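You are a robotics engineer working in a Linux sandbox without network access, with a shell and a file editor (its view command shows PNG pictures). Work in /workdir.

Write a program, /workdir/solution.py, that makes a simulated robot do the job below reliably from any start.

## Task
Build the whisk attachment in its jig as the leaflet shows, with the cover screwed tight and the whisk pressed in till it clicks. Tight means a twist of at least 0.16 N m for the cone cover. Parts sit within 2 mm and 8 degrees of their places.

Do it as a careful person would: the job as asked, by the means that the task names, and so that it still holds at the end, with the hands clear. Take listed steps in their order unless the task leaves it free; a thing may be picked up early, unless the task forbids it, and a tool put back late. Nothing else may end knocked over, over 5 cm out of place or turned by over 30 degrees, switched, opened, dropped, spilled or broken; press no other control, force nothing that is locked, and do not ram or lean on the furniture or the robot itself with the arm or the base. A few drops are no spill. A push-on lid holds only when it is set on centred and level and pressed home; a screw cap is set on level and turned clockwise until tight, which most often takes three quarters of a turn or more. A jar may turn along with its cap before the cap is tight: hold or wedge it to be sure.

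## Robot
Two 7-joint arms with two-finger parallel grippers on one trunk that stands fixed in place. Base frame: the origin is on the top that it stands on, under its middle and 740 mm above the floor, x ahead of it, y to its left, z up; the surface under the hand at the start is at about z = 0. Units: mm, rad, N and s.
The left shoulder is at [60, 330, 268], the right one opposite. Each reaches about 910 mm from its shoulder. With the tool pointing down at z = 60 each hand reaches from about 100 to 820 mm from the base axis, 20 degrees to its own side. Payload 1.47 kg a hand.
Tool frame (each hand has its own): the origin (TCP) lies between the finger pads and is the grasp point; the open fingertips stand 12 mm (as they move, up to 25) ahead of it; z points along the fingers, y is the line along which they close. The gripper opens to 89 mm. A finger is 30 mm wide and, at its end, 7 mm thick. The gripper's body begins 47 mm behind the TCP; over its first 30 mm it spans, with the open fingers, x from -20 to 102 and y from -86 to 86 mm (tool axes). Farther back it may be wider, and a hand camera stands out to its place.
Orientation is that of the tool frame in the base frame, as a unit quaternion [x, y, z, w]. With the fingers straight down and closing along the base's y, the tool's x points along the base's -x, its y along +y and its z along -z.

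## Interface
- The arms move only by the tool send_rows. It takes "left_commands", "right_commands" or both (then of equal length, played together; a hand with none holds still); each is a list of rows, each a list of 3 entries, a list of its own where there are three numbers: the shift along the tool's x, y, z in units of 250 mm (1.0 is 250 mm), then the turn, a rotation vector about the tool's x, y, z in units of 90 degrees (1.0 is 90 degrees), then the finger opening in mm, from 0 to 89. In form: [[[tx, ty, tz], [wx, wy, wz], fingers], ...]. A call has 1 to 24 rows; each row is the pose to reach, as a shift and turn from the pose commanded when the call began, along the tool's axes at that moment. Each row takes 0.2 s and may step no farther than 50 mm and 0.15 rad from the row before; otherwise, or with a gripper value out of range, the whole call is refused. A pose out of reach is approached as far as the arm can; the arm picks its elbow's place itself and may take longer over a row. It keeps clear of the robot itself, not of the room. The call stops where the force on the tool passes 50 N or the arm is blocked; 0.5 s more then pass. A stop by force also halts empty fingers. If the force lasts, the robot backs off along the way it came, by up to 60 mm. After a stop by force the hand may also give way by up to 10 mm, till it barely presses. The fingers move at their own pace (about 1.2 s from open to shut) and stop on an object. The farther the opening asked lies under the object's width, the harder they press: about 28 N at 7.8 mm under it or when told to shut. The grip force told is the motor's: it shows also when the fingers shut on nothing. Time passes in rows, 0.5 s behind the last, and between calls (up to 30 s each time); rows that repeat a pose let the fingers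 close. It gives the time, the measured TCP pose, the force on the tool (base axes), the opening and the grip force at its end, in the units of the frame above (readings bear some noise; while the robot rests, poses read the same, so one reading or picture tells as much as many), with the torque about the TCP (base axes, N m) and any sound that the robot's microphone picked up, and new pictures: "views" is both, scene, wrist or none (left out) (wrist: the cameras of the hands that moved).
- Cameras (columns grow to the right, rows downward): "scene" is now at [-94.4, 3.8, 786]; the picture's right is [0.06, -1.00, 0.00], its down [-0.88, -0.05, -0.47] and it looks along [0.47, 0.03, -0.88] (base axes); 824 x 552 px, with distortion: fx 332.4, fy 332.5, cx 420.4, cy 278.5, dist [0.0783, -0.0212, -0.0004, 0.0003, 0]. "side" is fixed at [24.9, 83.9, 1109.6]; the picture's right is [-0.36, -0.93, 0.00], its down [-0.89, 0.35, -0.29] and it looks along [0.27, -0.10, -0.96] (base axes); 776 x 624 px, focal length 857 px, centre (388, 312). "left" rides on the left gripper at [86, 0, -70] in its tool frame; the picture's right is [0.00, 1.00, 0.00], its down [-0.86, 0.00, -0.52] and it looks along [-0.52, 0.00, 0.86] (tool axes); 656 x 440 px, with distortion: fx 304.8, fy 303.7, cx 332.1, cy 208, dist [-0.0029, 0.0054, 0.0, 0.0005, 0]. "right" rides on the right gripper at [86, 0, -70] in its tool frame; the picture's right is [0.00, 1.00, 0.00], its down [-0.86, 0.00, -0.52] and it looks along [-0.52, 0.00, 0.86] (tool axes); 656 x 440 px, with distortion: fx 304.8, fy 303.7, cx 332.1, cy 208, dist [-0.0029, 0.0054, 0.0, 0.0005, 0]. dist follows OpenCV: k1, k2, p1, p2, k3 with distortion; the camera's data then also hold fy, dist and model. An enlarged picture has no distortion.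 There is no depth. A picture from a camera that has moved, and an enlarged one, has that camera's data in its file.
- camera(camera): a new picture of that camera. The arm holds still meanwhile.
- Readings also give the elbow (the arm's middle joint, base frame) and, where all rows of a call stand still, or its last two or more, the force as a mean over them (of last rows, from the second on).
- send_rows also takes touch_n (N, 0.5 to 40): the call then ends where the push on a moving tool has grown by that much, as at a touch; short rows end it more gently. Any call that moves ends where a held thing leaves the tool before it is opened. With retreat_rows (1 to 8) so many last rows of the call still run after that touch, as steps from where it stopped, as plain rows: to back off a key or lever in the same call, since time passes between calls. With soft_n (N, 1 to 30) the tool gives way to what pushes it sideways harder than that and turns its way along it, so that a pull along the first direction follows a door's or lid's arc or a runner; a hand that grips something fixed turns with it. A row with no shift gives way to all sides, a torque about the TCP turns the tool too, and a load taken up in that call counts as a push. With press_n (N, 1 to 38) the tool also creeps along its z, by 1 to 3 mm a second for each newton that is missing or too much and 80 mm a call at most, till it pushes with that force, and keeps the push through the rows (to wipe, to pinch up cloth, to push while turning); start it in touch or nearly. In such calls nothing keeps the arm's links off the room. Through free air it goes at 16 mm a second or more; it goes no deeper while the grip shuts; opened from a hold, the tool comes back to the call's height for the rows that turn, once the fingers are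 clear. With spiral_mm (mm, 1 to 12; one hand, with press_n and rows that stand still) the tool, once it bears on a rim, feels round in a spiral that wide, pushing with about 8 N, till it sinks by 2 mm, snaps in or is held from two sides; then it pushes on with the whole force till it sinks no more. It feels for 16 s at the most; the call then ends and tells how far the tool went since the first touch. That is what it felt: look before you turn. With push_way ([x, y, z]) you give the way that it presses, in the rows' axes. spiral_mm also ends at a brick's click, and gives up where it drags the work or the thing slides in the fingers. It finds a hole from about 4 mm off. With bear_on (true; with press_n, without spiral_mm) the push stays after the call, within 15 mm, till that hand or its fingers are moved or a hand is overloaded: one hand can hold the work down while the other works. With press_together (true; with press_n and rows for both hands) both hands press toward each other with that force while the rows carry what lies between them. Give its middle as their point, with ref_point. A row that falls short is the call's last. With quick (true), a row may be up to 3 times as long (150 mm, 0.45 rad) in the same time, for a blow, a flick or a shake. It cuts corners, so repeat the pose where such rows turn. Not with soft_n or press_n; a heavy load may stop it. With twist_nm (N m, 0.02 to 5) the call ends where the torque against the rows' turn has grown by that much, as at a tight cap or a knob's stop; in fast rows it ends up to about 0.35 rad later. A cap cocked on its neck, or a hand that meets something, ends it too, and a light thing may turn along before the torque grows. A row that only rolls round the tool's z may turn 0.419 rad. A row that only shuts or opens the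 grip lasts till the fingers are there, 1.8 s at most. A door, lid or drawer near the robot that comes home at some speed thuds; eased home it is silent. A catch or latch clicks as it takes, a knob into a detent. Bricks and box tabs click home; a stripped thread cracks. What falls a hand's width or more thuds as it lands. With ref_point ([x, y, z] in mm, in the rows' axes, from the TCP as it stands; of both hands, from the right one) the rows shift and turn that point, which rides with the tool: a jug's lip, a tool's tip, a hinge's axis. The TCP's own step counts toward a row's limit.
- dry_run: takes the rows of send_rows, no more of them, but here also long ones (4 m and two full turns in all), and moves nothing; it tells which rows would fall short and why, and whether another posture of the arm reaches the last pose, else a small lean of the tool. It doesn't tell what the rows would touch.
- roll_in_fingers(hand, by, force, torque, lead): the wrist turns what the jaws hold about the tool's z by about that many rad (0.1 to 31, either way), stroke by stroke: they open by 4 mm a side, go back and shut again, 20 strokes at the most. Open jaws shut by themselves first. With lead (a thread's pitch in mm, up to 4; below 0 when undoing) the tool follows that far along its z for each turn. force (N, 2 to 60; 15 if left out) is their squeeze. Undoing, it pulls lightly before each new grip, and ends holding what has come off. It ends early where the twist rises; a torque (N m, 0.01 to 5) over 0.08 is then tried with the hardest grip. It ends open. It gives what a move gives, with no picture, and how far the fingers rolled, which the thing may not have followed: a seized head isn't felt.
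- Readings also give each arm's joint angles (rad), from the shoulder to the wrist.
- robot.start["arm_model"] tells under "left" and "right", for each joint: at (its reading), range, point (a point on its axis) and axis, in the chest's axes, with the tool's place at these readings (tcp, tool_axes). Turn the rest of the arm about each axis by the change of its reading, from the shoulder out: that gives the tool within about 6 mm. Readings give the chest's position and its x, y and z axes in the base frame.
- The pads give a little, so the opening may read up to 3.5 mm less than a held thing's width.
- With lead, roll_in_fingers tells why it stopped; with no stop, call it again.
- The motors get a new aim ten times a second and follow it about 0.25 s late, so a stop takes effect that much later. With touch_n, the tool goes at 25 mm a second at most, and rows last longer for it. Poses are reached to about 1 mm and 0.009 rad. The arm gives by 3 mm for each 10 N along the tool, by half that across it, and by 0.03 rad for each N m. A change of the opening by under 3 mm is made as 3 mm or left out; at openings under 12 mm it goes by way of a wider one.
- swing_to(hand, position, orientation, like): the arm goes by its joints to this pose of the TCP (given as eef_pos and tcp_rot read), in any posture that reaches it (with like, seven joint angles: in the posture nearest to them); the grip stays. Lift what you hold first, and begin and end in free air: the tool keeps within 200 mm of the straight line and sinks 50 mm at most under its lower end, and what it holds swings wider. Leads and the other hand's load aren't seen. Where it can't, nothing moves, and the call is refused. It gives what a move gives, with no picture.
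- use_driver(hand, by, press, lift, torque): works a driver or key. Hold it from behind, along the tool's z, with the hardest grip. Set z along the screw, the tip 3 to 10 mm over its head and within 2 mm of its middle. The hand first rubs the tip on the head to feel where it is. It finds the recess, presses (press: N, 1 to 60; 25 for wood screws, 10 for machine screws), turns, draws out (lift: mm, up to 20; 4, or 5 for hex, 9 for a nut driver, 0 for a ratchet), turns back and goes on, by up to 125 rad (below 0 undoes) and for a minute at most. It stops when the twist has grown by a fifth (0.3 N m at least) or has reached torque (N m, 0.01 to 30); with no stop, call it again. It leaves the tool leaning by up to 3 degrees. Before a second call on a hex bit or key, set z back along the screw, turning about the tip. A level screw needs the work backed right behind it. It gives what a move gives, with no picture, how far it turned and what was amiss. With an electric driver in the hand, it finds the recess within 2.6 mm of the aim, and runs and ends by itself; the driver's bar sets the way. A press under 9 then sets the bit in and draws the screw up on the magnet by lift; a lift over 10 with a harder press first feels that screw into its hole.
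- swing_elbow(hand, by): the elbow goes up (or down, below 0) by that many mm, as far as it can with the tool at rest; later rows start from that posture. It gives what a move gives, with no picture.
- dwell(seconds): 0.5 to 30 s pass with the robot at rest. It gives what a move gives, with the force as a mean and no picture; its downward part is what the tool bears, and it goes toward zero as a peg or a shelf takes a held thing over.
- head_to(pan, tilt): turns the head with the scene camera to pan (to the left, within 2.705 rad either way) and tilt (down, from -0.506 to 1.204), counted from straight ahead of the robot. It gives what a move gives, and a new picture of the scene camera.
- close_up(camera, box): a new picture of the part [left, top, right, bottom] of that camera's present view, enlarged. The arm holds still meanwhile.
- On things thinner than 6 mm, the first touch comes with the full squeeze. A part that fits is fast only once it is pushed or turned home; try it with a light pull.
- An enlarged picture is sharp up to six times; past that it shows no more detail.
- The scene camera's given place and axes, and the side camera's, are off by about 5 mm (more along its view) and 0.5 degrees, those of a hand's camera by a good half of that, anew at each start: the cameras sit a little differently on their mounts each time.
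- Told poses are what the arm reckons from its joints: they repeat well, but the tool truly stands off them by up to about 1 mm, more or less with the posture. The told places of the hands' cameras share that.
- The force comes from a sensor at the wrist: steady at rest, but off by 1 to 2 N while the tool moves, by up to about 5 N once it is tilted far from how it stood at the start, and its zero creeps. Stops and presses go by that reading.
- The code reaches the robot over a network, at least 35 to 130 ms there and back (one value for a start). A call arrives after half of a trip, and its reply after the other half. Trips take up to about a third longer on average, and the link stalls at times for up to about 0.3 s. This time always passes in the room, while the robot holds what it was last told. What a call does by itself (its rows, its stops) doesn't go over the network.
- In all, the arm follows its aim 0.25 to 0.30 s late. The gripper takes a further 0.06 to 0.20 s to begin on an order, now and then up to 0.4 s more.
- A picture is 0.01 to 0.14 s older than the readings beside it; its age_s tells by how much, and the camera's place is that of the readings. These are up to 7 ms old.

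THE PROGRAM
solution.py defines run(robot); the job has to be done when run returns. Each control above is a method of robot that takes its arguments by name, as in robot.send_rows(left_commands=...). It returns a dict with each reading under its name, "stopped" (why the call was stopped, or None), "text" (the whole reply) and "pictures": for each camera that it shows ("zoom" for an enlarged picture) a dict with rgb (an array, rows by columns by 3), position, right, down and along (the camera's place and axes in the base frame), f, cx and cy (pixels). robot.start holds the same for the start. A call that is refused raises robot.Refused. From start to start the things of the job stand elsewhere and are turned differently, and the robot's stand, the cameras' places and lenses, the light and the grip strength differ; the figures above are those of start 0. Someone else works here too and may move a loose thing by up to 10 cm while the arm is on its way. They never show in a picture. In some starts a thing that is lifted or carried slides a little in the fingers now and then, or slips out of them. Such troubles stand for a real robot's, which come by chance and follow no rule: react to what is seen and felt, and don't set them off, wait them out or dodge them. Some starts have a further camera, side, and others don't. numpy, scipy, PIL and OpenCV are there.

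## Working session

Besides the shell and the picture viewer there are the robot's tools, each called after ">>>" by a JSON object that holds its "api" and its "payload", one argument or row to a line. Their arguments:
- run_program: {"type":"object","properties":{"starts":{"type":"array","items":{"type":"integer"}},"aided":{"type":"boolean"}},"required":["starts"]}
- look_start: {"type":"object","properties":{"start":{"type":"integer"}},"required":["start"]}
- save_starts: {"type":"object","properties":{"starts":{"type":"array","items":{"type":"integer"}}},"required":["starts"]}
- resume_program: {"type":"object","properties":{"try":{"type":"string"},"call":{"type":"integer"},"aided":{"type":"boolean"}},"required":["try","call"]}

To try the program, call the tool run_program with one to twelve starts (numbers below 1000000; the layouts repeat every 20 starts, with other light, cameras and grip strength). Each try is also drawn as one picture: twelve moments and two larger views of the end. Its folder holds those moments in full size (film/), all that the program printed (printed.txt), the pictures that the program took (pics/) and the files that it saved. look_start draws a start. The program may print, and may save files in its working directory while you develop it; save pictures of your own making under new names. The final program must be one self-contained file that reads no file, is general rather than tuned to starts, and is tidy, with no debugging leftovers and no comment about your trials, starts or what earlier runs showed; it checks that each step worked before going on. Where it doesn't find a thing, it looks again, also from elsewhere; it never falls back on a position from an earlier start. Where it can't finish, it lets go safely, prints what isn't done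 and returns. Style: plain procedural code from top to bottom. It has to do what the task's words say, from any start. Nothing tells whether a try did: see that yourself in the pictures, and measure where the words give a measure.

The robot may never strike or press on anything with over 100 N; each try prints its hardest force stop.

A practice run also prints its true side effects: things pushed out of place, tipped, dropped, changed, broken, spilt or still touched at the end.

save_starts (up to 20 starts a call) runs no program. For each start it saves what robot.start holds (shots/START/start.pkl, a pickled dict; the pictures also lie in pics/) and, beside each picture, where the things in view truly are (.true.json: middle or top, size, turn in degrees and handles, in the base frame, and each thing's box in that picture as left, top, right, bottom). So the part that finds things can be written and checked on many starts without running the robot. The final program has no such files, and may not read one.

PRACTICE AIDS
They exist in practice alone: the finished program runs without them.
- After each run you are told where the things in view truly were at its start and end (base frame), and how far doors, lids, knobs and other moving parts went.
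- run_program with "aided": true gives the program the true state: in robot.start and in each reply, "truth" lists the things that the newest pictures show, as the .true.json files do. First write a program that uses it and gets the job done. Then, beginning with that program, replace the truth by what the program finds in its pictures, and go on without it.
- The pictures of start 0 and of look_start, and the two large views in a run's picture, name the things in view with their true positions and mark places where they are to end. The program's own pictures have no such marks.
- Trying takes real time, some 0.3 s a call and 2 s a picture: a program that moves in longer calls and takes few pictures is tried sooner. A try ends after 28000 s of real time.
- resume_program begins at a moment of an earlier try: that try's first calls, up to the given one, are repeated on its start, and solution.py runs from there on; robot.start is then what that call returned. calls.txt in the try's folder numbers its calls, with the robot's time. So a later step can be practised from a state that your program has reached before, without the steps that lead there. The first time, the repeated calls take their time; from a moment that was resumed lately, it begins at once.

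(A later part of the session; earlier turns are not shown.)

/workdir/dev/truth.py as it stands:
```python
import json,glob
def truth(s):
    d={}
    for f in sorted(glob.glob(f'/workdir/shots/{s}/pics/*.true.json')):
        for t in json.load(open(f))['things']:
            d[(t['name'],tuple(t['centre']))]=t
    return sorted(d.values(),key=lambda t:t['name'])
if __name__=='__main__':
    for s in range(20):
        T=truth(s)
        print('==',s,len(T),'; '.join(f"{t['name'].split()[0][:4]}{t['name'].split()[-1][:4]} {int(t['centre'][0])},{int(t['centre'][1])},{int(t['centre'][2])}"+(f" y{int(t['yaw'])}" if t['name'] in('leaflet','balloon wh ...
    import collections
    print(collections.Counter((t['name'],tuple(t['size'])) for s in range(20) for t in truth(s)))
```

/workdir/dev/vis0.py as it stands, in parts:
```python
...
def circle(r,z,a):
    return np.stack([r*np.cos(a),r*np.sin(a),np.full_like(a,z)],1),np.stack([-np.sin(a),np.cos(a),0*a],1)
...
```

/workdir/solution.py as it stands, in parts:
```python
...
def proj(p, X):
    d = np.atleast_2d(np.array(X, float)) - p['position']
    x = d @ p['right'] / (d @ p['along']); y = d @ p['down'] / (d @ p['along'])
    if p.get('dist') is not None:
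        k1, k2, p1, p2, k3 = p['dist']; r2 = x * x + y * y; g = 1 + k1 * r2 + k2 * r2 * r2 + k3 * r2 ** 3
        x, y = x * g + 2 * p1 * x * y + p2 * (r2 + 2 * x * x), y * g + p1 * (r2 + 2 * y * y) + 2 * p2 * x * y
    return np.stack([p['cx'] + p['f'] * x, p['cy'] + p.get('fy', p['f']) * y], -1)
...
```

View /workdir/tmp/a.png

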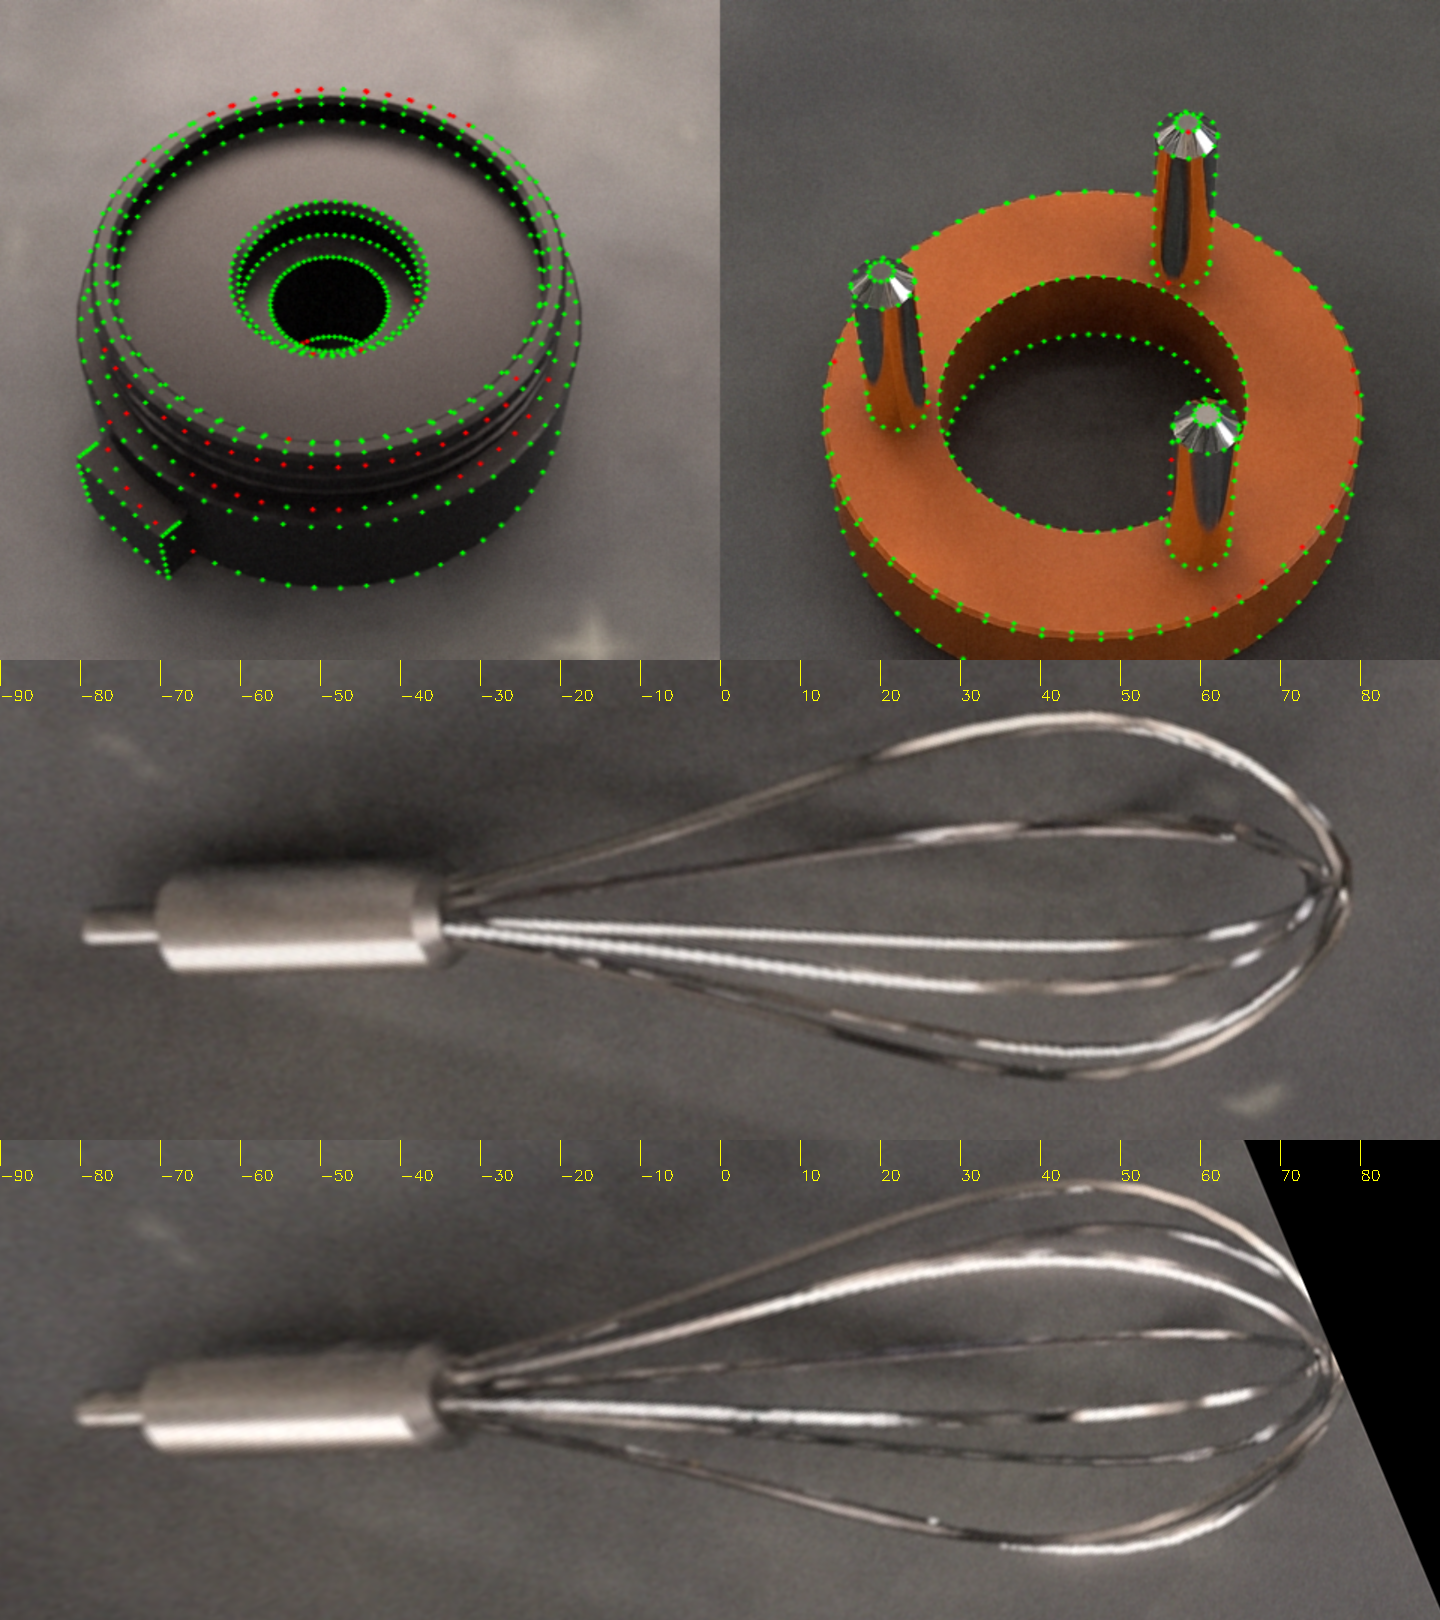

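```bash
cd /workdir; mkdir -p dev/src
cat > dev/src/10_models.py <<'E'
"""Builds the whisk attachment in its jig, in the leaflet's order.

Units are mm, rad and N.  A part's pose is (position of the middle of its underside, rotation matrix).
A hand's pose is [x, y, z, yaw, lean]: at yaw 0 and lean 0 the fingers point down and the camera faces the robot.
"""
import cv2
import numpy as np
from scipy.spatial.transform import Rotation

TURN = 2 * np.pi
UP = np.array([0.0, 0.0, 1.0])

# ---------------------------------------------------------------- the parts

PLATE_TOP = 8.0
PIN_CIRCLE = 13.2
PIN_SPOTS = [PIN_CIRCLE * np.array([np.cos(a), np.sin(a), 0]) for a in np.arange(3) * TURN / 3]


def toothed(count, flank, z):
    """Outline of a gear's face; flank lists (radius, half width) from root to tip."""
    side = [(r, -w / r) for r, w in flank] + [(r, w / r) for r, w in flank[::-1]]
    ring = [(r * np.cos(a + k * TURN / count), r * np.sin(a + k * TURN / count), z)
            for k in range(count) for r, a in side]
    return ring + ring[:1]


def hoop(centre, radius, z):
    return [(centre[0] + radius * np.cos(a), centre[1] + radius * np.sin(a), z) for a in np.linspace(0, TURN, 17)]


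def lug(x):
    root = 28.2 * np.sign(x)
    return [[(root, 7, 10.4), (x, 7, 10.4), (x, -7, 10.4), (root, -7, 10.4)],
            [(x, 7, 10.4), (x, 7, 0), (x, -7, 0), (x, -7, 10.4)]]


def washer(bore, outer, height, inner_bevel, outer_bevel, foot):
    return [(bore, foot), (outer, foot), (outer, height - outer_bevel), (outer - outer_bevel, height),
            (bore + inner_bevel, height), (bore, height - inner_bevel)]


GEAR_FLANK = [(5.35, 1.16), (6.45, 1.0), (7.72, 0.37)]
PIN = [(0, 7.4), (2, 7.4), (2, 21.25), (0.8, 22.5), (0, 22.5)]

# profile: (radius, height) round the section; rims: those of its corners that show as circles (all, if left out);
# sides: those of its edges that show as outlines; lines: further edges; folds: turns that look alike (0: round);
# width: across the fingers; hold: the fingertips' height on the part; seat: its underside's height when fitted.
PARTS = {
    "cup": dict(profile=[(6.75, 0.5), (28.9, 0.5), (28.9, 14.0), (26.2, 14.3), (26.2, 23), (25.4, 24), (24.1, 24),
                         (23.5, 23.4), (23.5, 20.6), (10.95, 20.6), (10.1, 19.8), (10.1, 15.7), (6.75, 15.7)],
                rims=[1, 2, 5, 6, 8, 9, 10, 11, 12], lines=lug(32.4) + lug(-32.4), folds=2,
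                radius=33, height=24, width=52.5, hold=16, seat=8),
    "bush": dict(profile=washer(5.22, 10, 9, 0.8, 0.8, 0.85), folds=0,
                 radius=10, height=9, width=20, hold=5.2, seat=23.7),
    "sun pinion": dict(profile=[(0, 0), (4.9, 0), (4.9, 15), (7.6, 15), (7.6, 19), (5.35, 19), (5.35, 29), (0, 29)],
                       rims=[1, 3], sides=[1], lines=[toothed(12, GEAR_FLANK, 29)], folds=12,
                       radius=7.7, height=29, width=15, hold=20, seat=17.7),
    "carrier": dict(profile=[(10.45, 0.4), (18.35, 0.4), (18.35, 7.1), (18.05, 7.4), (10.45, 7.4)], rims=[0, 1, 2, 4],
                    pins=True, folds=3, radius=18.4, height=22.5, width=36.7, hold=3.2, seat=28.6),
    "planet": dict(profile=[(2.25, 0), (5.35, 0), (5.35, 10.25), (2.25, 10.25)], rims=[3],
                   lines=[toothed(12, GEAR_FLANK, 10.25)], folds=12,
                   radius=7.7, height=10.25, width=14, hold=5.5, seat=36),
    "ring gear": dict(profile=[(21, 0), (23.35, 0), (23.35, 18), (21, 18)], rims=[1, 2],
                      lines=[toothed(36, [(18.6, 1.28), (19.8, 0.83), (21, 0.25)], 18)], folds=36,
                      radius=23.4, height=18, width=46.7, hold=8, seat=28.6),
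    "spindle": dict(profile=[(0, 0), (18.35, 0), (18.35, 7.2), (17.95, 7.6), (6, 7.6), (6, 39.6), (5, 40.6),
                             (4, 40.6), (2.8, 39.3), (2.8, 30), (0, 30)], sides=[4],
                    lines=[hoop(spot, 2.4, 7.6) for spot in PIN_SPOTS], folds=3,
                    radius=18.4, height=40.6, width=12, hold=22, seat=46.6),
    "spacer": dict(profile=[(6.3, 0), (9, 0), (9, 8), (7.05, 8), (6.3, 7.25)], folds=0,
                   radius=9, height=8, width=18, hold=2, seat=54.2),
    "bearing": dict(profile=[(6.3, 0.4), (11, 0.4), (11, 7.5), (10.5, 8), (9.6, 8), (7.7, 8), (6.85, 8), (6.3, 7.45)],
                    folds=0, radius=11, height=8, width=22, hold=2, seat=62.2),
    "cover": dict(profile=[(6.55, 0), (29.2, 0), (29.2, 25.4), (15.4, 44.6), (14.4, 51.3), (13.4, 52.3), (6.55, 52.3)],
                  rims=[1, 2, 4, 5, 6], sides=[1, 2], folds=0,
                  radius=29.5, height=52.3, width=58.5, hold=11, seat=22.3),
    "seal": dict(profile=washer(6.3, 10.5, 8, 0.72, 1.2, 0.75), folds=0,
                 radius=10.5, height=8, width=21, hold=2, seat=74.6),
}


def spin(angle):
    c, s = np.cos(angle), np.sin(angle)
    return np.array([[c, -s, 0], [s, c, 0], [0, 0, 1]])


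def heading(rotation):
    return np.arctan2(rotation[1, 0] - rotation[0, 1], rotation[0, 0] + rotation[1, 1])


def tilt(rotation):
    return np.arccos(np.clip(rotation[2, 2], -1, 1))


def wrap(angle, period=TURN):
    return (angle + period / 2) % period - period / 2


def arc(radius, z, angles):
    c, s = np.cos(angles), np.sin(angles)
    return np.stack([radius * c, radius * s, z + 0 * c, -s, c, 0 * c], 1)


def stroke(a, b, spacing=1.2):
    a, b = np.array(a, float), np.array(b, float)
    length = np.linalg.norm(b - a)
    count = max(1, int(length / spacing))
    return np.c_[a + np.outer((np.arange(count) + 0.5) / count, b - a), np.tile((b - a) / length, (count, 1))]


def lathe_edges(profile, rims, sides, eye):
    """Points and tangents on the circles and outlines of a turned shape, seen from eye."""
    edges = [arc(r, z, np.linspace(0, TURN, int(16 + 4 * r), endpoint=False))
             for k, (r, z) in enumerate(profile) if r > 0 and (rims is None or k in rims)]
    for (r0, z0), (r1, z1) in (profile[k:k + 2] for k in sides):
        graze = (r0 + (r1 - r0) * (eye[2] - z0) / (z1 - z0)) / np.hypot(eye[0], eye[1])
        if abs(graze) < 0.97:
            for angle in np.arctan2(eye[1], eye[0]) + np.arccos(graze) * np.array([-1, 1]):
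                edges.append(stroke(spin(angle) @ [r0, 0, z0], spin(angle) @ [r1, 0, z1]))
    return np.vstack(edges)


def shaded(profile, points, eye):
    """Which of the points the turned shape hides from eye."""
    solid = np.zeros((700, 400), np.uint8)
    cv2.fillPoly(solid, [np.int32(np.round(np.array(profile) * 10 + [0, 10]))], 1)
    solid = cv2.erode(solid, np.ones((3, 3)))
    way = (eye - points) / np.linalg.norm(eye - points, axis=1, keepdims=True)
    path = points[:, None] + np.r_[0.5:4:0.3, 4:66:1.2][:, None] * way[:, None]
    rows = np.clip(path[..., 2] * 10 + 10.5, 0, 699).astype(int)
    columns = np.clip(np.hypot(path[..., 0], path[..., 1]) * 10 + 0.5, 0, 399).astype(int)
    return solid[rows, columns].any(1)


def jig_edges(eye):
    angles = np.radians(np.r_[-70:71:2.5, 110:251:2.5])
    facing = np.cos(angles) * eye[0] + np.sin(angles) * eye[1]
    corners = [(47.45 * x, 61.45 * y, 0) for x, y in ((1, 1), (-1, 1), (-1, -1), (1, -1), (1, 1))]
    return np.vstack([arc(36.9, 8, angles[facing <= 36.9]), arc(36.9, 0, angles[facing > 36.9]),
                      arc(29.4, 0, angles[facing < 29.4]), arc(29.4, 7.6, angles[facing >= 29.4])]
                     + [stroke(a, b, 3) for a, b in zip(corners, corners[1:])])


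def part_edges(name, eye):
    """Points and tangents on the edges of a thing that show from eye, all in the thing's own frame."""
    if name == "jig":
        return jig_edges(eye)
    part = PARTS[name]
    edges = [lathe_edges(part["profile"], part.get("rims"), part.get("sides", []), eye)]
    edges += [stroke(a, b) for line in part.get("lines", []) for a, b in zip(line, line[1:])]
    solids = [(part["profile"], np.zeros(3))]
    if part.get("pins"):
        edges += [lathe_edges(PIN, [2, 3], [1], eye - spot) + np.r_[spot, 0, 0, 0] for spot in PIN_SPOTS]
        solids += [(PIN, spot) for spot in PIN_SPOTS]
    edges = np.vstack(edges)
    for profile, spot in solids:
        edges = edges[~shaded(profile, edges[:, :3] - spot, eye - spot)]
    return edges

E
cat > dev/src/20_vision.py <<'E'

# ---------------------------------------------------------------- measuring in pictures


def make_view(picture, position=None):
    """A picture with its camera: axes holds right, down and along as columns."""
    u, _, v = np.linalg.svd(np.stack([picture["right"], picture["down"], picture["along"]], 1))
    image = cv2.GaussianBlur(16 * np.sqrt(picture["rgb"].astype(np.float32) + 4), (0, 0), 1.0)
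    grain = np.median(np.linalg.norm(image[::3, 1:] - image[::3, :-1], axis=2))
    return dict(rgb=picture["rgb"], image=image, grain=max(grain, 0.5), axes=u @ v,
                eye=np.array(picture["position"] if position is None else position, float),
                focal=np.array([picture["f"], picture.get("fy", picture["f"])]),
                centre=np.array([picture["cx"], picture["cy"]]) - 0.5)


def remounted(view, error):
    """The view with its camera shifted and turned by error, given in the camera's axes."""
    return dict(view, eye=view["eye"] + view["axes"] @ error[:3],
                axes=view["axes"] @ Rotation.from_rotvec(error[3:]).as_matrix())


def project(view, points):
    local = (np.asarray(points, float) - view["eye"]) @ view["axes"]
    return view["centre"] + view["focal"] * local[..., :2] / np.maximum(local[..., 2:], 1)


def on_plane(view, pixels, z):
    flat = (np.asarray(pixels, float) - view["centre"]) / view["focal"]
    way = np.concatenate([flat, np.ones_like(flat[..., :1])], -1) @ view["axes"].T
    return view["eye"] + way * (z - view["eye"][2]) / np.minimum(way[..., 2:], -1e-3)


def pixels_per_mm(view, point):
    return view["focal"][0] / ((point - view["eye"]) @ view["axes"][:, 2])


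def within(view, pixels, margin=3):
    return ((pixels > margin) & (pixels < np.array(view["rgb"].shape[1::-1]) - 1 - margin)).all(-1)


def sample(image, pixels):
    pixels = pixels.astype(np.float32)
    return cv2.remap(image, pixels[..., 0], pixels[..., 1], cv2.INTER_LINEAR, borderMode=cv2.BORDER_REPLICATE)


def seen_edges(view, name, pose, above=-np.inf):
    """The thing's edges, in its own frame, that lie in the picture, over the given height and clear of the hand."""
    position, rotation = pose
    edges = part_edges(name, (view["eye"] - position) @ rotation)
    points = edges[:, :3] @ rotation.T + position
    pixels = project(view, points)
    keep = within(view, pixels) & (points[:, 2] > above)
    for hull, depth_test in view.get("blocks", []):
        covered = np.array([cv2.pointPolygonTest(hull, tuple(pixel), False) > 0 for pixel in pixels.tolist()], bool)
        keep &= ~(covered & depth_test(points))
    return edges[keep]


def edge_normals(view, edges, pose):
    position, rotation = pose
    points = edges[:, :3] @ rotation.T + position
    pixels = project(view, points)
    along = project(view, points + 0.05 * edges[:, 3:] @ rotation.T) - pixels
    along /= np.linalg.norm(along, axis=1, keepdims=True) + 1e-9
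    return pixels, along[:, ::-1] * [-1, 1]


def snap(view, edges, pose, reach):
    """For each edge point: the picture's edge near it (within reach pixels), its normal and a weight."""
    pixels, normals = edge_normals(view, edges, pose)
    steps = np.arange(-np.ceil(reach) - 1, np.ceil(reach) + 1.1, 0.5)
    line = pixels[:, None] + steps[:, None] * normals[:, None]
    aside = 1.5 * normals[:, None, ::-1] * [-1, 1]
    shades = sum(sample(view["image"], line + k * aside) for k in (-1, 0, 1)) / 3
    slope = np.linalg.norm(shades[:, 2:] - shades[:, :-2], axis=2)
    inner, steps = slope[:, 1:-1], steps[2:-2]
    merit = np.sqrt(inner) * (inner >= slope[:, 2:]) * (inner >= slope[:, :-2]) * np.exp(-(steps / reach) ** 2)
    rows, best = np.arange(len(pixels)), merit.argmax(1)
    a, b, c = slope[rows, best], slope[rows, best + 1], slope[rows, best + 2]
    offset = np.clip(steps[best] + 0.25 * (a - c) / np.minimum(a - 2 * b + c, -1e-6), -reach - 1, reach + 1)
    weight = np.clip((b - 1.3 * view["grain"]) / (3 + 2 * view["grain"]), 0, 1) * (merit.max(1) > 0)
    return pixels + offset[:, None] * normals, normals, weight


def solve(misses, start, slack, guess, soft):
    """One robust Gauss-Newton step from guess; each unknown is tied to start within its slack."""
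    now = misses(guess)
    jacobian = np.stack([(misses(guess + 1e-4 * unit) - now) / 1e-4 for unit in np.eye(len(guess))], 1)
    tie = (3 * soft / np.asarray(slack, float)) ** 2
    step = np.zeros(len(guess))
    for _ in range(5):
        weighted = jacobian.T / (1 + ((now + jacobian @ step) / soft) ** 2)
        step = -np.linalg.solve(weighted @ jacobian + np.diag(tie), weighted @ now + tie * (guess - start))
    return guess + step


def nudged(pose, change, pivot):
    """The pose shifted by change[:3] and turned by change[3:] about the point pivot mm up its axis."""
    position, rotation = pose
    turned = Rotation.from_rotvec(change[3:]).as_matrix() @ rotation
    return position + change[:3] + pivot * (rotation[:, 2] - turned[:, 2]), turned


def fit(view, name, pose, rise=0.3, lean=0.002, above=-np.inf, reach=1.0):
    """Lays the thing's edges on the picture's.  rise and lean say how far its height and tilt may be off, reach
    how far (mm) its edges.  Gives the pose and the share of its edges that were found."""
    part = PARTS.get(name, dict(height=0, folds=2))
    slack = [5, 5, rise, lean, lean, 0.3 if part["folds"] else 1e-4]
    pivot, change, share = min(part["height"], 45) * 0.7, np.zeros(6), 0.0
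    for pixels in np.geomspace(max(3, reach * pixels_per_mm(view, pose[0])), 2, 6).tolist() + [2]:
        edges = seen_edges(view, name, nudged(pose, change, pivot), above)
        if len(edges) < 25:
            return pose, 0.0
        found, normals, weight = snap(view, edges, nudged(pose, change, pivot), pixels)

        def misses(trial):
            position, rotation = nudged(pose, trial, pivot)
            return ((project(view, edges[:, :3] @ rotation.T + position) - found) * normals).sum(1)

        change = solve(lambda trial: weight * misses(trial), np.zeros(6), slack, change, pixels / 4)
        share = np.mean(np.minimum(2 * weight, 1) * (np.abs(misses(change)) < 1.2))
    return nudged(pose, change, pivot), share


def edge_field(view, scale):
    """The picture's edges at a reduced scale, each as a vector at twice its angle and of length up to 1."""
    key = round(scale, 1)
    fields = view.setdefault("fields", {})
    if key not in fields:
        image = cv2.resize(view["image"], None, fx=key, fy=key, interpolation=cv2.INTER_AREA)
        gx, gy = cv2.Scharr(image, -1, 1, 0) / 32, cv2.Scharr(image, -1, 0, 1) / 32
        field = np.dstack([(gx * gx - gy * gy).sum(2), (2 * gx * gy).sum(2)])
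        energy = (gx * gx + gy * gy).sum(2)
        fields[key] = cv2.GaussianBlur(field / (energy + 9 + 4 * np.median(energy))[..., None], (0, 0), 0.6)
    return fields[key], key


def match(view, name, pose, radius, above=-np.inf, fineness=3.0):
    """Slides the thing level by up to radius mm to where its edges agree best with the picture: (score, pose)."""
    position, rotation = pose
    edges = seen_edges(view, name, pose, above)
    if len(edges) < 25:
        return 0.0, pose
    middle = position + rotation @ edges[:, :3].mean(0)
    field, scale = edge_field(view, np.clip(fineness / pixels_per_mm(view, middle), 0.2, 1))
    pixels, normals = edge_normals(view, edges, pose)
    cells = np.round((pixels + 0.5) * scale - 0.5).astype(int)
    low, room = cells.min(0), int(radius * pixels_per_mm(view, middle) * scale) + 1
    template = np.zeros(tuple(cells.max(0) - low + 1)[::-1] + (2,), np.float32)
    doubled = np.stack([normals[:, 0] ** 2 - normals[:, 1] ** 2, 2 * normals[:, 0] * normals[:, 1]], 1)
    np.add.at(template, (cells[:, 1] - low[1], cells[:, 0] - low[0]), doubled / len(edges))
    shift = np.float32([[1, 0, room - low[0]], [0, 1, room - low[1]]])
    window = cv2.warpAffine(field, shift, (template.shape[1] + 2 * room, template.shape[0] + 2 * room))
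    _, score, _, best = cv2.minMaxLoc(cv2.matchTemplate(window, template, cv2.TM_CCORR))
    moved = on_plane(view, project(view, middle) + (np.array(best) - room) / scale, middle[2])
    return score, (position + moved - middle, rotation)


def locate(view, name, pose, radius, any_turn=True, rise=0.3, lean=0.002, above=-np.inf):
    """Finds the thing within radius mm of the pose and fits it: (pose, share of its edges found)."""
    part = PARTS.get(name, dict(folds=2))
    turns = [0.0]
    if any_turn and part["folds"]:
        turns = np.linspace(0, TURN / part["folds"], {2: 36, 3: 20}.get(part["folds"], 5), endpoint=False)
    for reach in (radius, 2.0) if radius > 4 else (radius,):
        position, rotation = pose
        tries = [match(view, name, (position, rotation @ spin(turn)), reach, above) for turn in turns]
        pose = max(tries, key=lambda found: found[0])[1]
    return fit(view, name, pose, rise, lean, above, 0.7)

E
cat > dev/src/30_motion.py <<'E'

# ---------------------------------------------------------------- moving

SIDE = {"left": 1, "right": -1}
CAMERA_SPOT = np.array([86.0, 0.0, -70.0])
OPEN, SHUT = 89.0, 0.0

# What the program knows: the last readings; for each hand its commanded pose and opening, its camera's error,
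# the jig as it sees it and what it holds; the loose things on the bench; the parts fitted so far.
state = {}


class Trouble(Exception):
    """A step went wrong and may be tried again."""


def tool_axes(pose):
    c, s = np.cos(pose[4]), np.sin(pose[4])
    return spin(pose[3]) @ np.array([[-c, 0, -s], [0, 1, 0], [s, 0, -c]])


def tip_reach(opening):
    """How far the fingertips stand ahead of the TCP."""
    return np.sqrt(55 ** 2 - (opening / 2 - 9) ** 2) - 29.8


def reading(hand, name):
    return np.array(state["readings"][f"{hand}_{name}"], float)


def measured_pose(hand):
    axes = Rotation.from_quat(reading(hand, "tcp_rot")).as_matrix()
    yaw = state[hand]["pose"][3] + wrap(np.arctan2(-axes[0, 1], axes[1, 1]) - state[hand]["pose"][3])
    return np.r_[reading(hand, "eef_pos"), yaw, np.arctan2(axes[2, 0], -axes[2, 2])]


def rows_for(hand, poses, opening):
    start = state[hand]["pose"]
    axes = tool_axes(start)
    return [[((pose[:3] - start[:3]) @ axes / 250).tolist(),
             (Rotation.from_matrix(axes.T @ tool_axes(pose)).as_rotvec() / (TURN / 4)).tolist(), float(opening)]
            for pose in poses]


def send(robot, hand, poses, opening=None, **options):
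    """Plays the poses as rows and keeps track of the commanded pose.  Gives the reply."""
    arm = state[hand]
    opening = arm["opening"] if opening is None else opening
    reply = robot.send_rows(**{f"{hand}_commands": rows_for(hand, poses, opening)}, **options)
    state["readings"] = reply
    actual = measured_pose(hand)
    if reply["stopped"] and "row's line" in reply["stopped"]:
        way = (poses[-1] - arm["pose"]) * [1, 1, 1, 30, 30]
        done = (actual - arm["pose"]) * [1, 1, 1, 30, 30] @ way / max(way @ way, 1e-6)
        arm["pose"] = arm["pose"] + done * (poses[-1] - arm["pose"])
    else:
        arm["pose"] = np.array(poses[-1], float)
    if "press_n" in options or np.abs((actual - arm["pose"]) * [1, 1, 1, 80, 80]).max() > 2.5:
        arm["pose"] = actual
    arm["opening"] = opening
    return reply


def path(start, goals, step):
    poses = []
    for goal in goals:
        change = np.array(goal, float) - start
        roll_only = np.linalg.norm(change[[0, 1, 2, 4]]) < 1e-6
        count = int(np.ceil(max(np.linalg.norm(change[:3]) / step,
                                np.hypot(change[3], change[4]) / (0.4 if roll_only else 0.145), 1)))
        poses += [start + change * (k + 1) / count for k in range(count)]
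        start = poses[-1]
    return poses


def move(robot, hand, goals, opening=None, step=45.0, rest=0, **options):
    """Goes through the goals in straight lines and then rests for some rows.  Gives the last reply."""
    poses = path(state[hand]["pose"], goals, step)
    poses += poses[-1:] * rest
    for first in range(0, len(poses), 24):
        reply = send(robot, hand, poses[first:first + 24], opening, **options)
        if reply["stopped"]:
            break
    return reply


def raised(pose, by):
    return pose + [0, 0, by, 0, 0]


def set_fingers(robot, hand, opening):
    return send(robot, hand, [state[hand]["pose"]] * 2, opening)


def azimuth(hand, point):
    return np.arctan2(point[1] - 330 * SIDE[hand], point[0] - 60)


def wrist_yaws(hand, point, yaw, period):
    """The yaws, equal to yaw but for whole periods, that the wrist allows over the point."""
    middle = azimuth(hand, point) + SIDE[hand] * np.radians(175)
    yaws = middle + wrap(yaw - middle, period) + period * np.arange(-40, 41)
    return yaws[np.abs(yaws - middle) <= np.radians(165)]


def hand_view(robot, hand, point, half):
    """An enlarged picture from the hand's camera of the space half mm round the point."""
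    arm = state[hand]
    pose = measured_pose(hand)
    axes = tool_axes(pose)
    eye = pose[:3] + axes @ CAMERA_SPOT
    nominal = dict(eye=eye, axes=axes @ [[0, -0.855, -0.518], [1, 0, 0], [0, -0.518, 0.855]], **arm["lens"])
    nominal = remounted(nominal, arm["mount"])
    size = arm["size"] * np.clip(2 * half * pixels_per_mm(nominal, point) / arm["size"][1], 1 / 5.5, 1)
    corner = np.clip(project(nominal, point) - size / 2, 0, arm["size"] - size)
    picture = robot.close_up(camera=hand, box=np.r_[corner, corner + size].tolist())["pictures"]["zoom"]
    view = remounted(make_view(picture, eye), arm["mount"])
    gap, tip = reading(hand, "width") / 2, tip_reach(reading(hand, "width"))
    view["blocks"] = []
    for side in (-1, 1):
        corners = np.array([(x, side * y, z) for x in (-16, 16)
                            for y, z in ((gap, tip + 1), (gap + 9, tip + 1), (gap, -30), (gap + 25, -30))])
        view["blocks"].append((cv2.convexHull(project(view, pose[:3] + corners @ axes.T).astype(np.float32)),
                               lambda points, side=side: side * (points - pose[:3]) @ axes[:, 1] > gap + 0.5))
    return view


def calibrate(robot, hand, jig):
    """Looks at the jig from several sides to learn how the hand's camera sits and where this hand has the jig."""
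    arm = state[hand]
    views, poses = [], []
    first = azimuth(hand, jig[0]) + SIDE[hand] * np.radians(25)
    for turn, back, height in ((0, 10, 170), (0, 30, 105), (1.1, 30, 105), (2.2, 30, 105)):
        yaw = first + SIDE[hand] * turn
        move(robot, hand, [np.r_[jig[0] + spin(yaw) @ [back, 0, height], yaw, 0]], OPEN, rest=3)
        views.append(hand_view(robot, hand, jig[0], 78))
        pose, share = locate(views[-1], "jig", jig, 25 if not poses else 10, any_turn=False, rise=5)
        pose, share = fit(views[-1], "jig", pose, rise=5, lean=0.01, reach=4)
        if share < 0.4:
            raise Trouble("the jig isn't where it was seen")
        poses.append(pose)
        jig = (np.r_[pose[0][:2], PLATE_TOP], spin(heading(pose[1])))
    start = unknown = np.r_[np.zeros(6), jig[0][:2], heading(jig[1])]
    marks = []
    for view, pose in zip(views, poses):
        edges = seen_edges(view, "jig", pose)
        marks.append((view, edges[:, :3]) + snap(view, edges, pose, 2))

    def misses(trial):
        return np.concatenate([
            weight * ((project(remounted(view, trial[:6]), points @ spin(trial[8]).T + [*trial[6:8], PLATE_TOP])
                       - found) * normals).sum(1) for view, points, found, normals, weight in marks])

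    for soft in (8, 4, 2, 1, 1):
        unknown = solve(misses, start, [3, 3, 3, 0.003, 0.003, 0.003, 20, 20, 0.2], unknown, soft)
    arm["mount"] = arm["mount"] + unknown[:6]
    arm["jig"] = (np.r_[unknown[6:8], PLATE_TOP], spin(unknown[8]))


def begin(robot):
    state.clear()
    state.update(readings=robot.start, loose=[], fitted=[])
    for hand in SIDE:
        picture = robot.start["pictures"][hand]
        state[hand] = dict(pose=np.zeros(5), opening=OPEN, mount=np.zeros(6), jig=None, held=None,
                           size=np.array(picture["rgb"].shape[1::-1], float),
                           lens=dict(focal=np.full(2, picture["f"]), centre=np.array([picture["cx"], picture["cy"]])))
        state[hand]["pose"] = measured_pose(hand)

E
cat > dev/debug.py <<'E'

# ======== dev wrapper
import pickle, time, base64
_log = open('log.txt', 'w', buffering=1); _n = [0]; _rec = []
def L(*a):
    print(f'[{_n[0]}]', *[np.round(x, 2).tolist() if isinstance(x, (np.ndarray, float)) else x for x in a], file=_log)
def P_(pose): return f"{np.round(pose[0],2).tolist()} yaw {np.degrees(heading(pose[1])):.1f} tilt {np.degrees(tilt(pose[1])):.1f}"
class _Rob:
    def __init__(s, r): s._r = r; s.start = r.start; s.Refused = r.Refused
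    def __getattr__(s, k):
        def f(**kw):
            _n[0] += 1
            r = getattr(s._r, k)(**kw)
            if k == 'dry_run': L('dry', r['text'][:150])
            elif k not in ('close_up', 'camera'):
                h = kw.get('hand') or ('left' if 'left_commands' in kw else 'right')
                extra = [l for l in r['text'].split('\n') if not l.startswith(('time_s', 'left_', 'right_', 'chest', 'head pan')) and 'joints allow' not in l]
                extra = ' | '.join(extra).replace("the force on the tool changed by as much as was asked; the commanded pose now lies on the row's line, as far along as the tool got", 'TOUCH')
                m = measured_pose_of(r, h)
                L(k[:4], h[0], r['time_s'], r[h + '_eef_pos'], m, 'F', r[h + '_wrist_force'], 'Tz', r[h + '_wrist_torque'][2], 'w', r[h + '_width'], {a: b for a, b in kw.items() if 'commands' not in a and a != 'hand'} or '', extra)
                if 'truth' in r and r['truth']: s.truth = r['truth']
            elif 'truth' in r: s.truth = r['truth']
            return r
        return f
def measured_pose_of(r, h):
    a = Rotation.from_quat(r[h + '_tcp_rot']).as_matrix()
    return f"y{np.degrees(np.arctan2(-a[0,1],a[1,1])):.1f} l{np.degrees(np.arctan2(a[2,0],-a[2,2])):.1f}"
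_make_view = make_view
def make_view(picture, position=None):
    v = _make_view(picture, position); v['call'] = _n[0]; return v
_fit = fit; _k = [0]
def fit(view, name, pose, *a, **k):
    out, share = _fit(view, name, pose, *a, **k)
    if view.get('quiet'): return out, share
    _k[0] += 1
    L('   fit', _k[0], name, P_(out), 'moved', out[0] - pose[0], 'share', float(share))
    im = view['rgb'][:, :, ::-1].copy()
    above = a[2] if len(a) > 2 else k.get('above', -np.inf)
    e = seen_edges(view, name, out, above)
    if len(e):
        for u, v in project(view, e[:, :3] @ out[1].T + out[0]): cv2.circle(im, (int(u * 8), int(v * 8)), 6, (0, 255, 0), -1, cv2.LINE_AA, 3)
    cv2.putText(im, f'{_k[0]} c{_n[0]} {name} {share:.2f}', (100, 20), 0, 0.6, (0, 255, 255), 2)
    cv2.imwrite(f'fit{_k[0]:03d}.jpg', im)
    _rec.append(dict(k=_k[0], name=name, pose=pose, out=out, share=share, a=a, kw=k, view={q: view[q] for q in ('eye', 'axes', 'focal', 'centre', 'call')}))
    return out, share
def mark(tag):
    L('MARK', tag)
    pickle.dump({k: ({q: w for q, w in v.items() if q != 'pictures'} if k == 'readings' else v) for k, v in state.items()}, open(f'state_{_n[0]}.pkl', 'wb'))
_run = run
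def run(robot):
    r = _Rob(robot)
    try:
        if RESUME:
            state.update(pickle.loads(base64.b64decode(RESUME[1]))); _n[0] = RESUME[0]
            resumed(r)
        else:
            _run(r)
    finally:
        pickle.dump(_rec, open('fits.pkl', 'wb'))
E
cat > dev/build.py <<'E'
import sys,glob,base64
# build.py [extra.py ...] [--resume run call] [--final]
a=sys.argv[1:]
src=''.join(open(f).read() for f in sorted(glob.glob('/workdir/dev/src/*.py')))
if '--final' in a:
    open('/workdir/solution.py','w').write(src.rstrip()+'\n'); sys.exit()
res='None'
if '--resume' in a:
    i=a.index('--resume'); run,call=a[i+1],int(a[i+2]); del a[i:i+3]
    res=repr((call,base64.b64encode(open(glob.glob(f'/workdir/runs/{run}*')[0]+f'/state_{call}.pkl','rb').read()).decode()))
open('/workdir/solution.py','w').write(src+''.join(open(f).read() for f in a)+f'\nRESUME = {res}\n'+open('/workdir/dev/debug.py').read())
E
cat > dev/mont.py <<'E'
import sys,glob,cv2,numpy as np,os
run=glob.glob(f'/workdir/runs/{sys.argv[1]}*')[0]; ks=[]
for a in sys.argv[2:]:
    ks+=list(range(int(a.split('-')[0]),int(a.split('-')[1])+1)) if '-' in a else [a if a[0]=='p' else int(a)]
if os.path.exists('/workdir/tmp/m.jpg'): os.remove('/workdir/tmp/m.jpg')
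W=400 if len(ks)>6 else 520; n=4 if len(ks)>6 else 3
ims=[cv2.imread(f'{run}/fit{k:03d}.jpg' if isinstance(k,int) else glob.glob(f'{run}/pics/{int(k[1:]):03d}_*.png')[0]) for k in ks]
ims=[cv2.resize(i[:,(i.shape[1]-int(i.shape[0]*1.1))//2:][:,:int(i.shape[0]*1.1)],(W,int(W/1.1)),interpolation=cv2.INTER_AREA) for i in ims if i is not None]
n=min(n,len(ims))
while len(ims)%n: ims.append(ims[0]*0)
cv2.imwrite('/workdir/tmp/m.jpg',np.vstack([np.hstack(ims[k:k+n]) for k in range(0,len(ims),n)]),[1,90])
E
cat > dev/x1.py <<'E'

def park(robot, hand):
    p = state[hand]['pose']
    yaw = wrist_yaws(hand, [330, 430*SIDE[hand]], np.radians(60)*SIDE[hand], TURN)[0]
    move(robot, hand, [np.r_[p[:2], max(p[2], 200), p[3:]], np.r_[330, 430*SIDE[hand], 280, yaw, 0]])

def pick(robot, hand, name, spot):
    part = PARTS[name]; arm = state[hand]
    yaw = azimuth(hand, spot) + SIDE[hand]*np.radians(70)
    wide = part['width'] + 14
    p = arm['pose']
    hover = np.r_[spot[:2], part['height'] + 50, yaw, 0]
    move(robot, hand, [np.r_[p[:2], 135, p[3:]], np.r_[spot[:2], 135, yaw, 0], hover], wide, rest=2)
    view = hand_view(robot, hand, np.r_[spot[:2], part['height']/2], part['radius'] + 12 + part['height']*.3)
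    pose, share = locate(view, name, (np.r_[spot[:2], 0], np.eye(3)), 10)
    if share < 0.4: raise Trouble('not found')
    grasp = np.r_[pose[0][:2], part['hold'] + tip_reach(part['width']), yaw, 0]
    move(robot, hand, [raised(grasp, part['height'] - part['hold'] + 6)])
    move(robot, hand, [grasp], step=5, touch_n=4)
    set_fingers(robot, hand, SHUT)
    m = measured_pose(hand); A = tool_axes(m)
    arm['held'] = (A.T @ (pose[0] - m[:3]), A.T @ pose[1])
    L('held0', P_(arm['held']))

def in_hand(robot, hand, name):
    arm = state[hand]; part = PARTS[name]
    m = measured_pose(hand); A = tool_axes(m)
    guess = (m[:3] + A @ arm['held'][0], A @ arm['held'][1])
    view = hand_view(robot, hand, guess[0] + UP*part['height']/2, part['radius'] + 5 + part['height']*.3)
    pose, share = locate(view, name, guess, 4, any_turn=part['folds'] > 3, rise=2, lean=0.03)
    arm['held'] = (A.T @ (pose[0] - m[:3]), A.T @ pose[1])
    L('held', P_(arm['held']), 'vs guess', pose[0] - guess[0], float(np.degrees(wrap(heading(pose[1]) - heading(guess[1]), TURN/max(1,part['folds'])))))

def tool_for(hand, position, yaw):
    A = tool_axes(np.r_[0,0,0,yaw,0])
    return np.r_[position - A @ state[hand]['held'][0], yaw, 0]

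def part_yaw(hand, yaw): return heading(tool_axes(np.r_[0,0,0,yaw,0]) @ state[hand]['held'][1])

def seat(hand, name): return np.r_[state[hand]['jig'][0][:2], PARTS[name]['seat']]

def look(robot, hand, name, guess=None, above=-np.inf, half=None):
    part = PARTS[name]
    guess = guess or (seat(hand, name), np.eye(3))
    view = hand_view(robot, hand, guess[0] + UP*part['height']*.7, half or part['radius'] + 8)
    return view, locate(view, name, guess, 3, rise=1.5, above=above)[0]

TOP = dict(cup=16, bush=32, sun=33, carrier=47, planet=51, ring=51, spindle=51, spacer=87.2, bearing=87.2, cover=87.2, seal=87.2)
def step(robot, name, spot, k=0):
    hand = 'left' if spot[1] > 60 else 'right'; other = 'right' if hand == 'left' else 'left'
    part = PARTS[name]; arm = state[hand]
    mark(name)
    if abs(state[other]['pose'][1]) < 400: park(robot, other)
    if arm['jig'] is None:
        calibrate(robot, hand, (np.array([380, -50, 8.]), np.eye(3))); L('mount', arm['mount']*[1,1,1,1e3,1e3,1e3], P_(arm['jig']))
    pick(robot, hand, name, spot)
    J = arm['jig'][0]; top = TOP[name.split()[0]]
    yaw = azimuth(hand, J) + SIDE[hand]*np.radians(70)
    def nearest(want, period):
        ys = wrist_yaws(hand, J, want - part_yaw(hand, 0), period); return ys[np.abs(ys - yaw).argmin()]
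    if name == 'cup': yaw = nearest(heading(arm['jig'][1]) + TURN/4, TURN/2)
    if name == 'carrier': yaw = nearest(heading(arm['jig'][1]), TURN/3)
    p = arm['pose']
    hov = tool_for(hand, np.r_[J[:2], top + 12] + spin(yaw) @ [35, 0, 0], yaw)
    high = max(hov[2], tool_for(hand, np.r_[J[:2], max(top + 12, 60)], yaw)[2])
    move(robot, hand, [np.r_[p[:2], high, p[3:]], np.r_[hov[:2], high, hov[3:]], hov], rest=2)
    in_hand(robot, hand, name)
    target = seat(hand, name)
    if name == 'cup':
        view = hand_view(robot, hand, J, 60); pose, _ = fit(view, 'jig', arm['jig'], rise=1.5)
        target = pose[0]; yaw = nearest(heading(pose[1]) + TURN/4, TURN/2)
    if name == 'bush': target[:2] = look(robot, hand, 'cup', above=18)[1][0][:2]
    if name == 'sun pinion': target[:2] = look(robot, hand, 'bush', above=29)[1][0][:2]
    if name == 'carrier': target[:2] = look(robot, hand, 'sun pinion', above=33)[1][0][:2]
    if name == 'planet':
        view, sun = look(robot, hand, 'sun pinion', above=40, half=28)
        car = locate(view, 'carrier', (seat(hand, 'carrier'), np.eye(3)), 3, rise=1.5, above=32)[0]
        a = heading(car[1]) + wrap(heading(arm['jig'][1]) + k*TURN/3 - heading(car[1]), TURN/3)
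        target[:2] = (car[0] + spin(a) @ PIN_SPOTS[0])[:2]
        a = np.arctan2(*(target - sun[0])[1::-1])
        want = 2*a - heading(sun[1]) + np.pi + TURN/24
        ys = wrist_yaws(hand, J, want - part_yaw(hand, 0), TURN/12)
        ok = [y for y in ys if 33 < abs(np.degrees(wrap(y - a, np.pi))) < 66]
        yaw = min(ok, key=lambda y: abs(y - yaw))
    if name in ('ring gear', 'spindle'):
        view, sun = look(robot, hand, 'sun pinion', above=40, half=28)
        pl = []
        for j in range(3):
            pl.append(locate(view, 'planet', (seat(hand, 'planet') + arm['jig'][1] @ PIN_SPOTS[j], np.eye(3)), 3, rise=1.5)[0])
        c = np.mean([q[0] for q in pl], 0); an = [np.arctan2(*(q[0] - c)[1::-1]) for q in pl]
        if name == 'spindle':
            target[:2] = c[:2]; yaw = nearest(np.angle(np.sum(np.exp(3j*np.array(an))))/3, TURN/3)
        else:
            ph = np.array([a + (heading(q[1]) - a)/3 for a, q in zip(an, pl)]); L('ring phases', np.degrees(wrap(ph, TURN/36)))
            target[:2] = c[:2]; yaw = nearest(np.angle(np.sum(np.exp(36j*ph)))/36, TURN/36)
    if name in ('spacer', 'bearing', 'cover', 'seal'): target[:2] = look(robot, hand, 'spindle', above=70 if name != 'seal' else 76, half=22)[1][0][:2]
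    over = tool_for(hand, np.r_[target[:2], top + 4], yaw)
    move(robot, hand, [np.r_[over[:2], hov[2], over[3:]], over], rest=2)
    L('aim error', (measured_pose(hand) - over)*[1,1,1,57.3,57.3])
    end = tool_for(hand, target - UP*1.5, yaw)
    if name == 'planet': end[2] = 47.3 + 25.2
    r = move(robot, hand, [end], step=3, touch_n=6)
    L('part bottom', measured_pose(hand)[:3] + tool_axes(measured_pose(hand)) @ arm['held'][0], 'target', target)
    if name == 'cover': mark('cover on'); return
    set_fingers(robot, hand, reading(hand, 'width') + 5)
    move(robot, hand, [np.r_[arm['pose'][:2], max(top, target[2] + part['height']) + 35, arm['pose'][3:]], hov + [0,0,max(0, target[2] + part['height'] - top),0,0]], rest=2)
    look(robot, hand, name, guess=(target, np.eye(3)), above=target[2] + part['height']*.5, half=part['radius'] + 12)

NAMES = {'gearbox cup': 'cup', 'wide bush': 'bush', 'sun pinion': 'sun pinion', 'planet carrier': 'carrier', 'planet gear': 'planet', 'ring gear': 'ring gear', 'output spindle': 'spindle', 'spacer': 'spacer', 'spindle bearing': 'bearing', 'cone cover': 'cover', 'splash seal': 'seal'}
def run(robot):
    begin(robot)
    state['todo'] = [(n, np.array(t['centre'])) for tn, n in NAMES.items() for t in robot.start['truth'] if t['name'] == tn]
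    park(robot, 'left')
    calibrate(robot, 'right', (np.array([380, -50, 8.]), np.eye(3))); L('mount', state['right']['mount']*[1,1,1,1e3,1e3,1e3], P_(state['right']['jig']))
    park(robot, 'right')
    calibrate(robot, 'left', (np.array([380, -50, 8.]), np.eye(3))); L('mount', state['left']['mount']*[1,1,1,1e3,1e3,1e3], P_(state['left']['jig']))
    resumed(robot)
def resumed(robot):
    while state['todo']:
        n, spot = state['todo'][0]
        try:
            step(robot, n, spot, sum(q[0] == 'planet' for q in state['todo']))
        except Trouble as e:
            L('trouble', e)
            hand = 'left' if spot[1] > 60 else 'right'
            move(robot, hand, [raised(state[hand]['pose'], 120)]); robot.camera(camera='scene')
            t = min((t for t in robot.truth if NAMES.get(t['name']) == n), key=lambda t: np.linalg.norm(t['centre'] - spot))
            if np.linalg.norm(t['centre'] - spot) < 3: return
            state['todo'][0] = (n, np.array(t['centre'])); continue
        state['todo'].pop(0)
        if n == 'cover': break
E
python3 dev/build.py dev/x1.py; python3 -c "import solution"; df -h /workdir | tail -1; ls runs/008_start0/pics | wc -l
```

```text
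/dev/vda        252G  1.8G   80G   3% /
144
```

>>> {"api": "run_program", "payload": {
  "starts": [0],
  "aided": true
}}

```text
start 0: the program ran to its end; ended at 79 s after 55 calls; force stops 0; side effects: none; picture: runs/009_start0/film.png
truly, at the start (base frame, mm): gearbox cup middle [160.0, -28.0, 12.0], turned -45.0 degrees; wide bush middle [462.0, 75.0, 4.0], turned -163.0 degrees; sun pinion middle [327.0, -235.0, 15.0], turned -82.0 degrees; planet carrier middle [359.0, 106.0, 11.0], turned -119.0 degrees; planet gear middle [468.0, -50.0, 5.0], turned -40.0 degrees; planet gear middle [296.0, -136.0, 5.0], turned 113.0 degrees; planet gear middle [281.0, 22.0, 5.0], turned 93.0 degrees; ring gear middle [319.0, 199.0, 9.0], turned -178.0 degrees; output spindle middle [414.0, -417.0, 20.0], turned -125.0 degrees; spacer middle [372.0, -224.0, 4.0], turned 25.0 degrees; spindle bearing middle [235.0, -124.0, 4.0], turned -3.0 degrees; cone cover middle [225.0, 302.0, 26.0], turned -8.0 degrees; splash seal middle [335.0, 258.0, 4.0], turned -2.0 degrees; balloon whisk middle [539.0, -338.0, 16.0], turned 64.0 degrees; whisk holder middle [450.0, -250.0, 8.0], turned -90.0 degrees; leaflet middle [626.0, -1.0, 133.0], turned -92.0 degrees
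truly, at the end (base frame, mm): gearbox cup middle [166.0, -14.0, 12.0], turned -57.0 degrees; wide bush middle [377.0, -49.0, 12.0], turned -173.0 degrees; sun pinion middle [280.0, -179.0, 7.0], turned -120.0 degrees; planet carrier middle [359.0, 106.0, 11.0], turned -119.0 degrees; planet gear middle [468.0, -50.0, 5.0], turned -40.0 degrees; planet gear middle [296.0, -136.0, 5.0], turned 113.0 degrees; planet gear middle [281.0, 22.0, 5.0], turned 93.0 degrees; ring gear middle [319.0, 199.0, 9.0], turned -178.0 degrees; output spindle middle [414.0, -417.0, 20.0], turned -125.0 degrees; spacer middle [372.0, -224.0, 4.0], turned 25.0 degrees; spindle bearing middle [235.0, -124.0, 4.0], turned -3.0 degrees; cone cover middle [225.0, 302.0, 26.0], turned -8.0 degrees; splash seal middle [335.0, 258.0, 4.0], turned -2.0 degrees; balloon whisk middle [539.0, -338.0, 16.0], turned 64.0 degrees; whisk holder middle [450.0, -250.0, 8.0], turned -90.0 degrees; leaflet middle [626.0, -1.0, 133.0], turned -92.0 degrees
```

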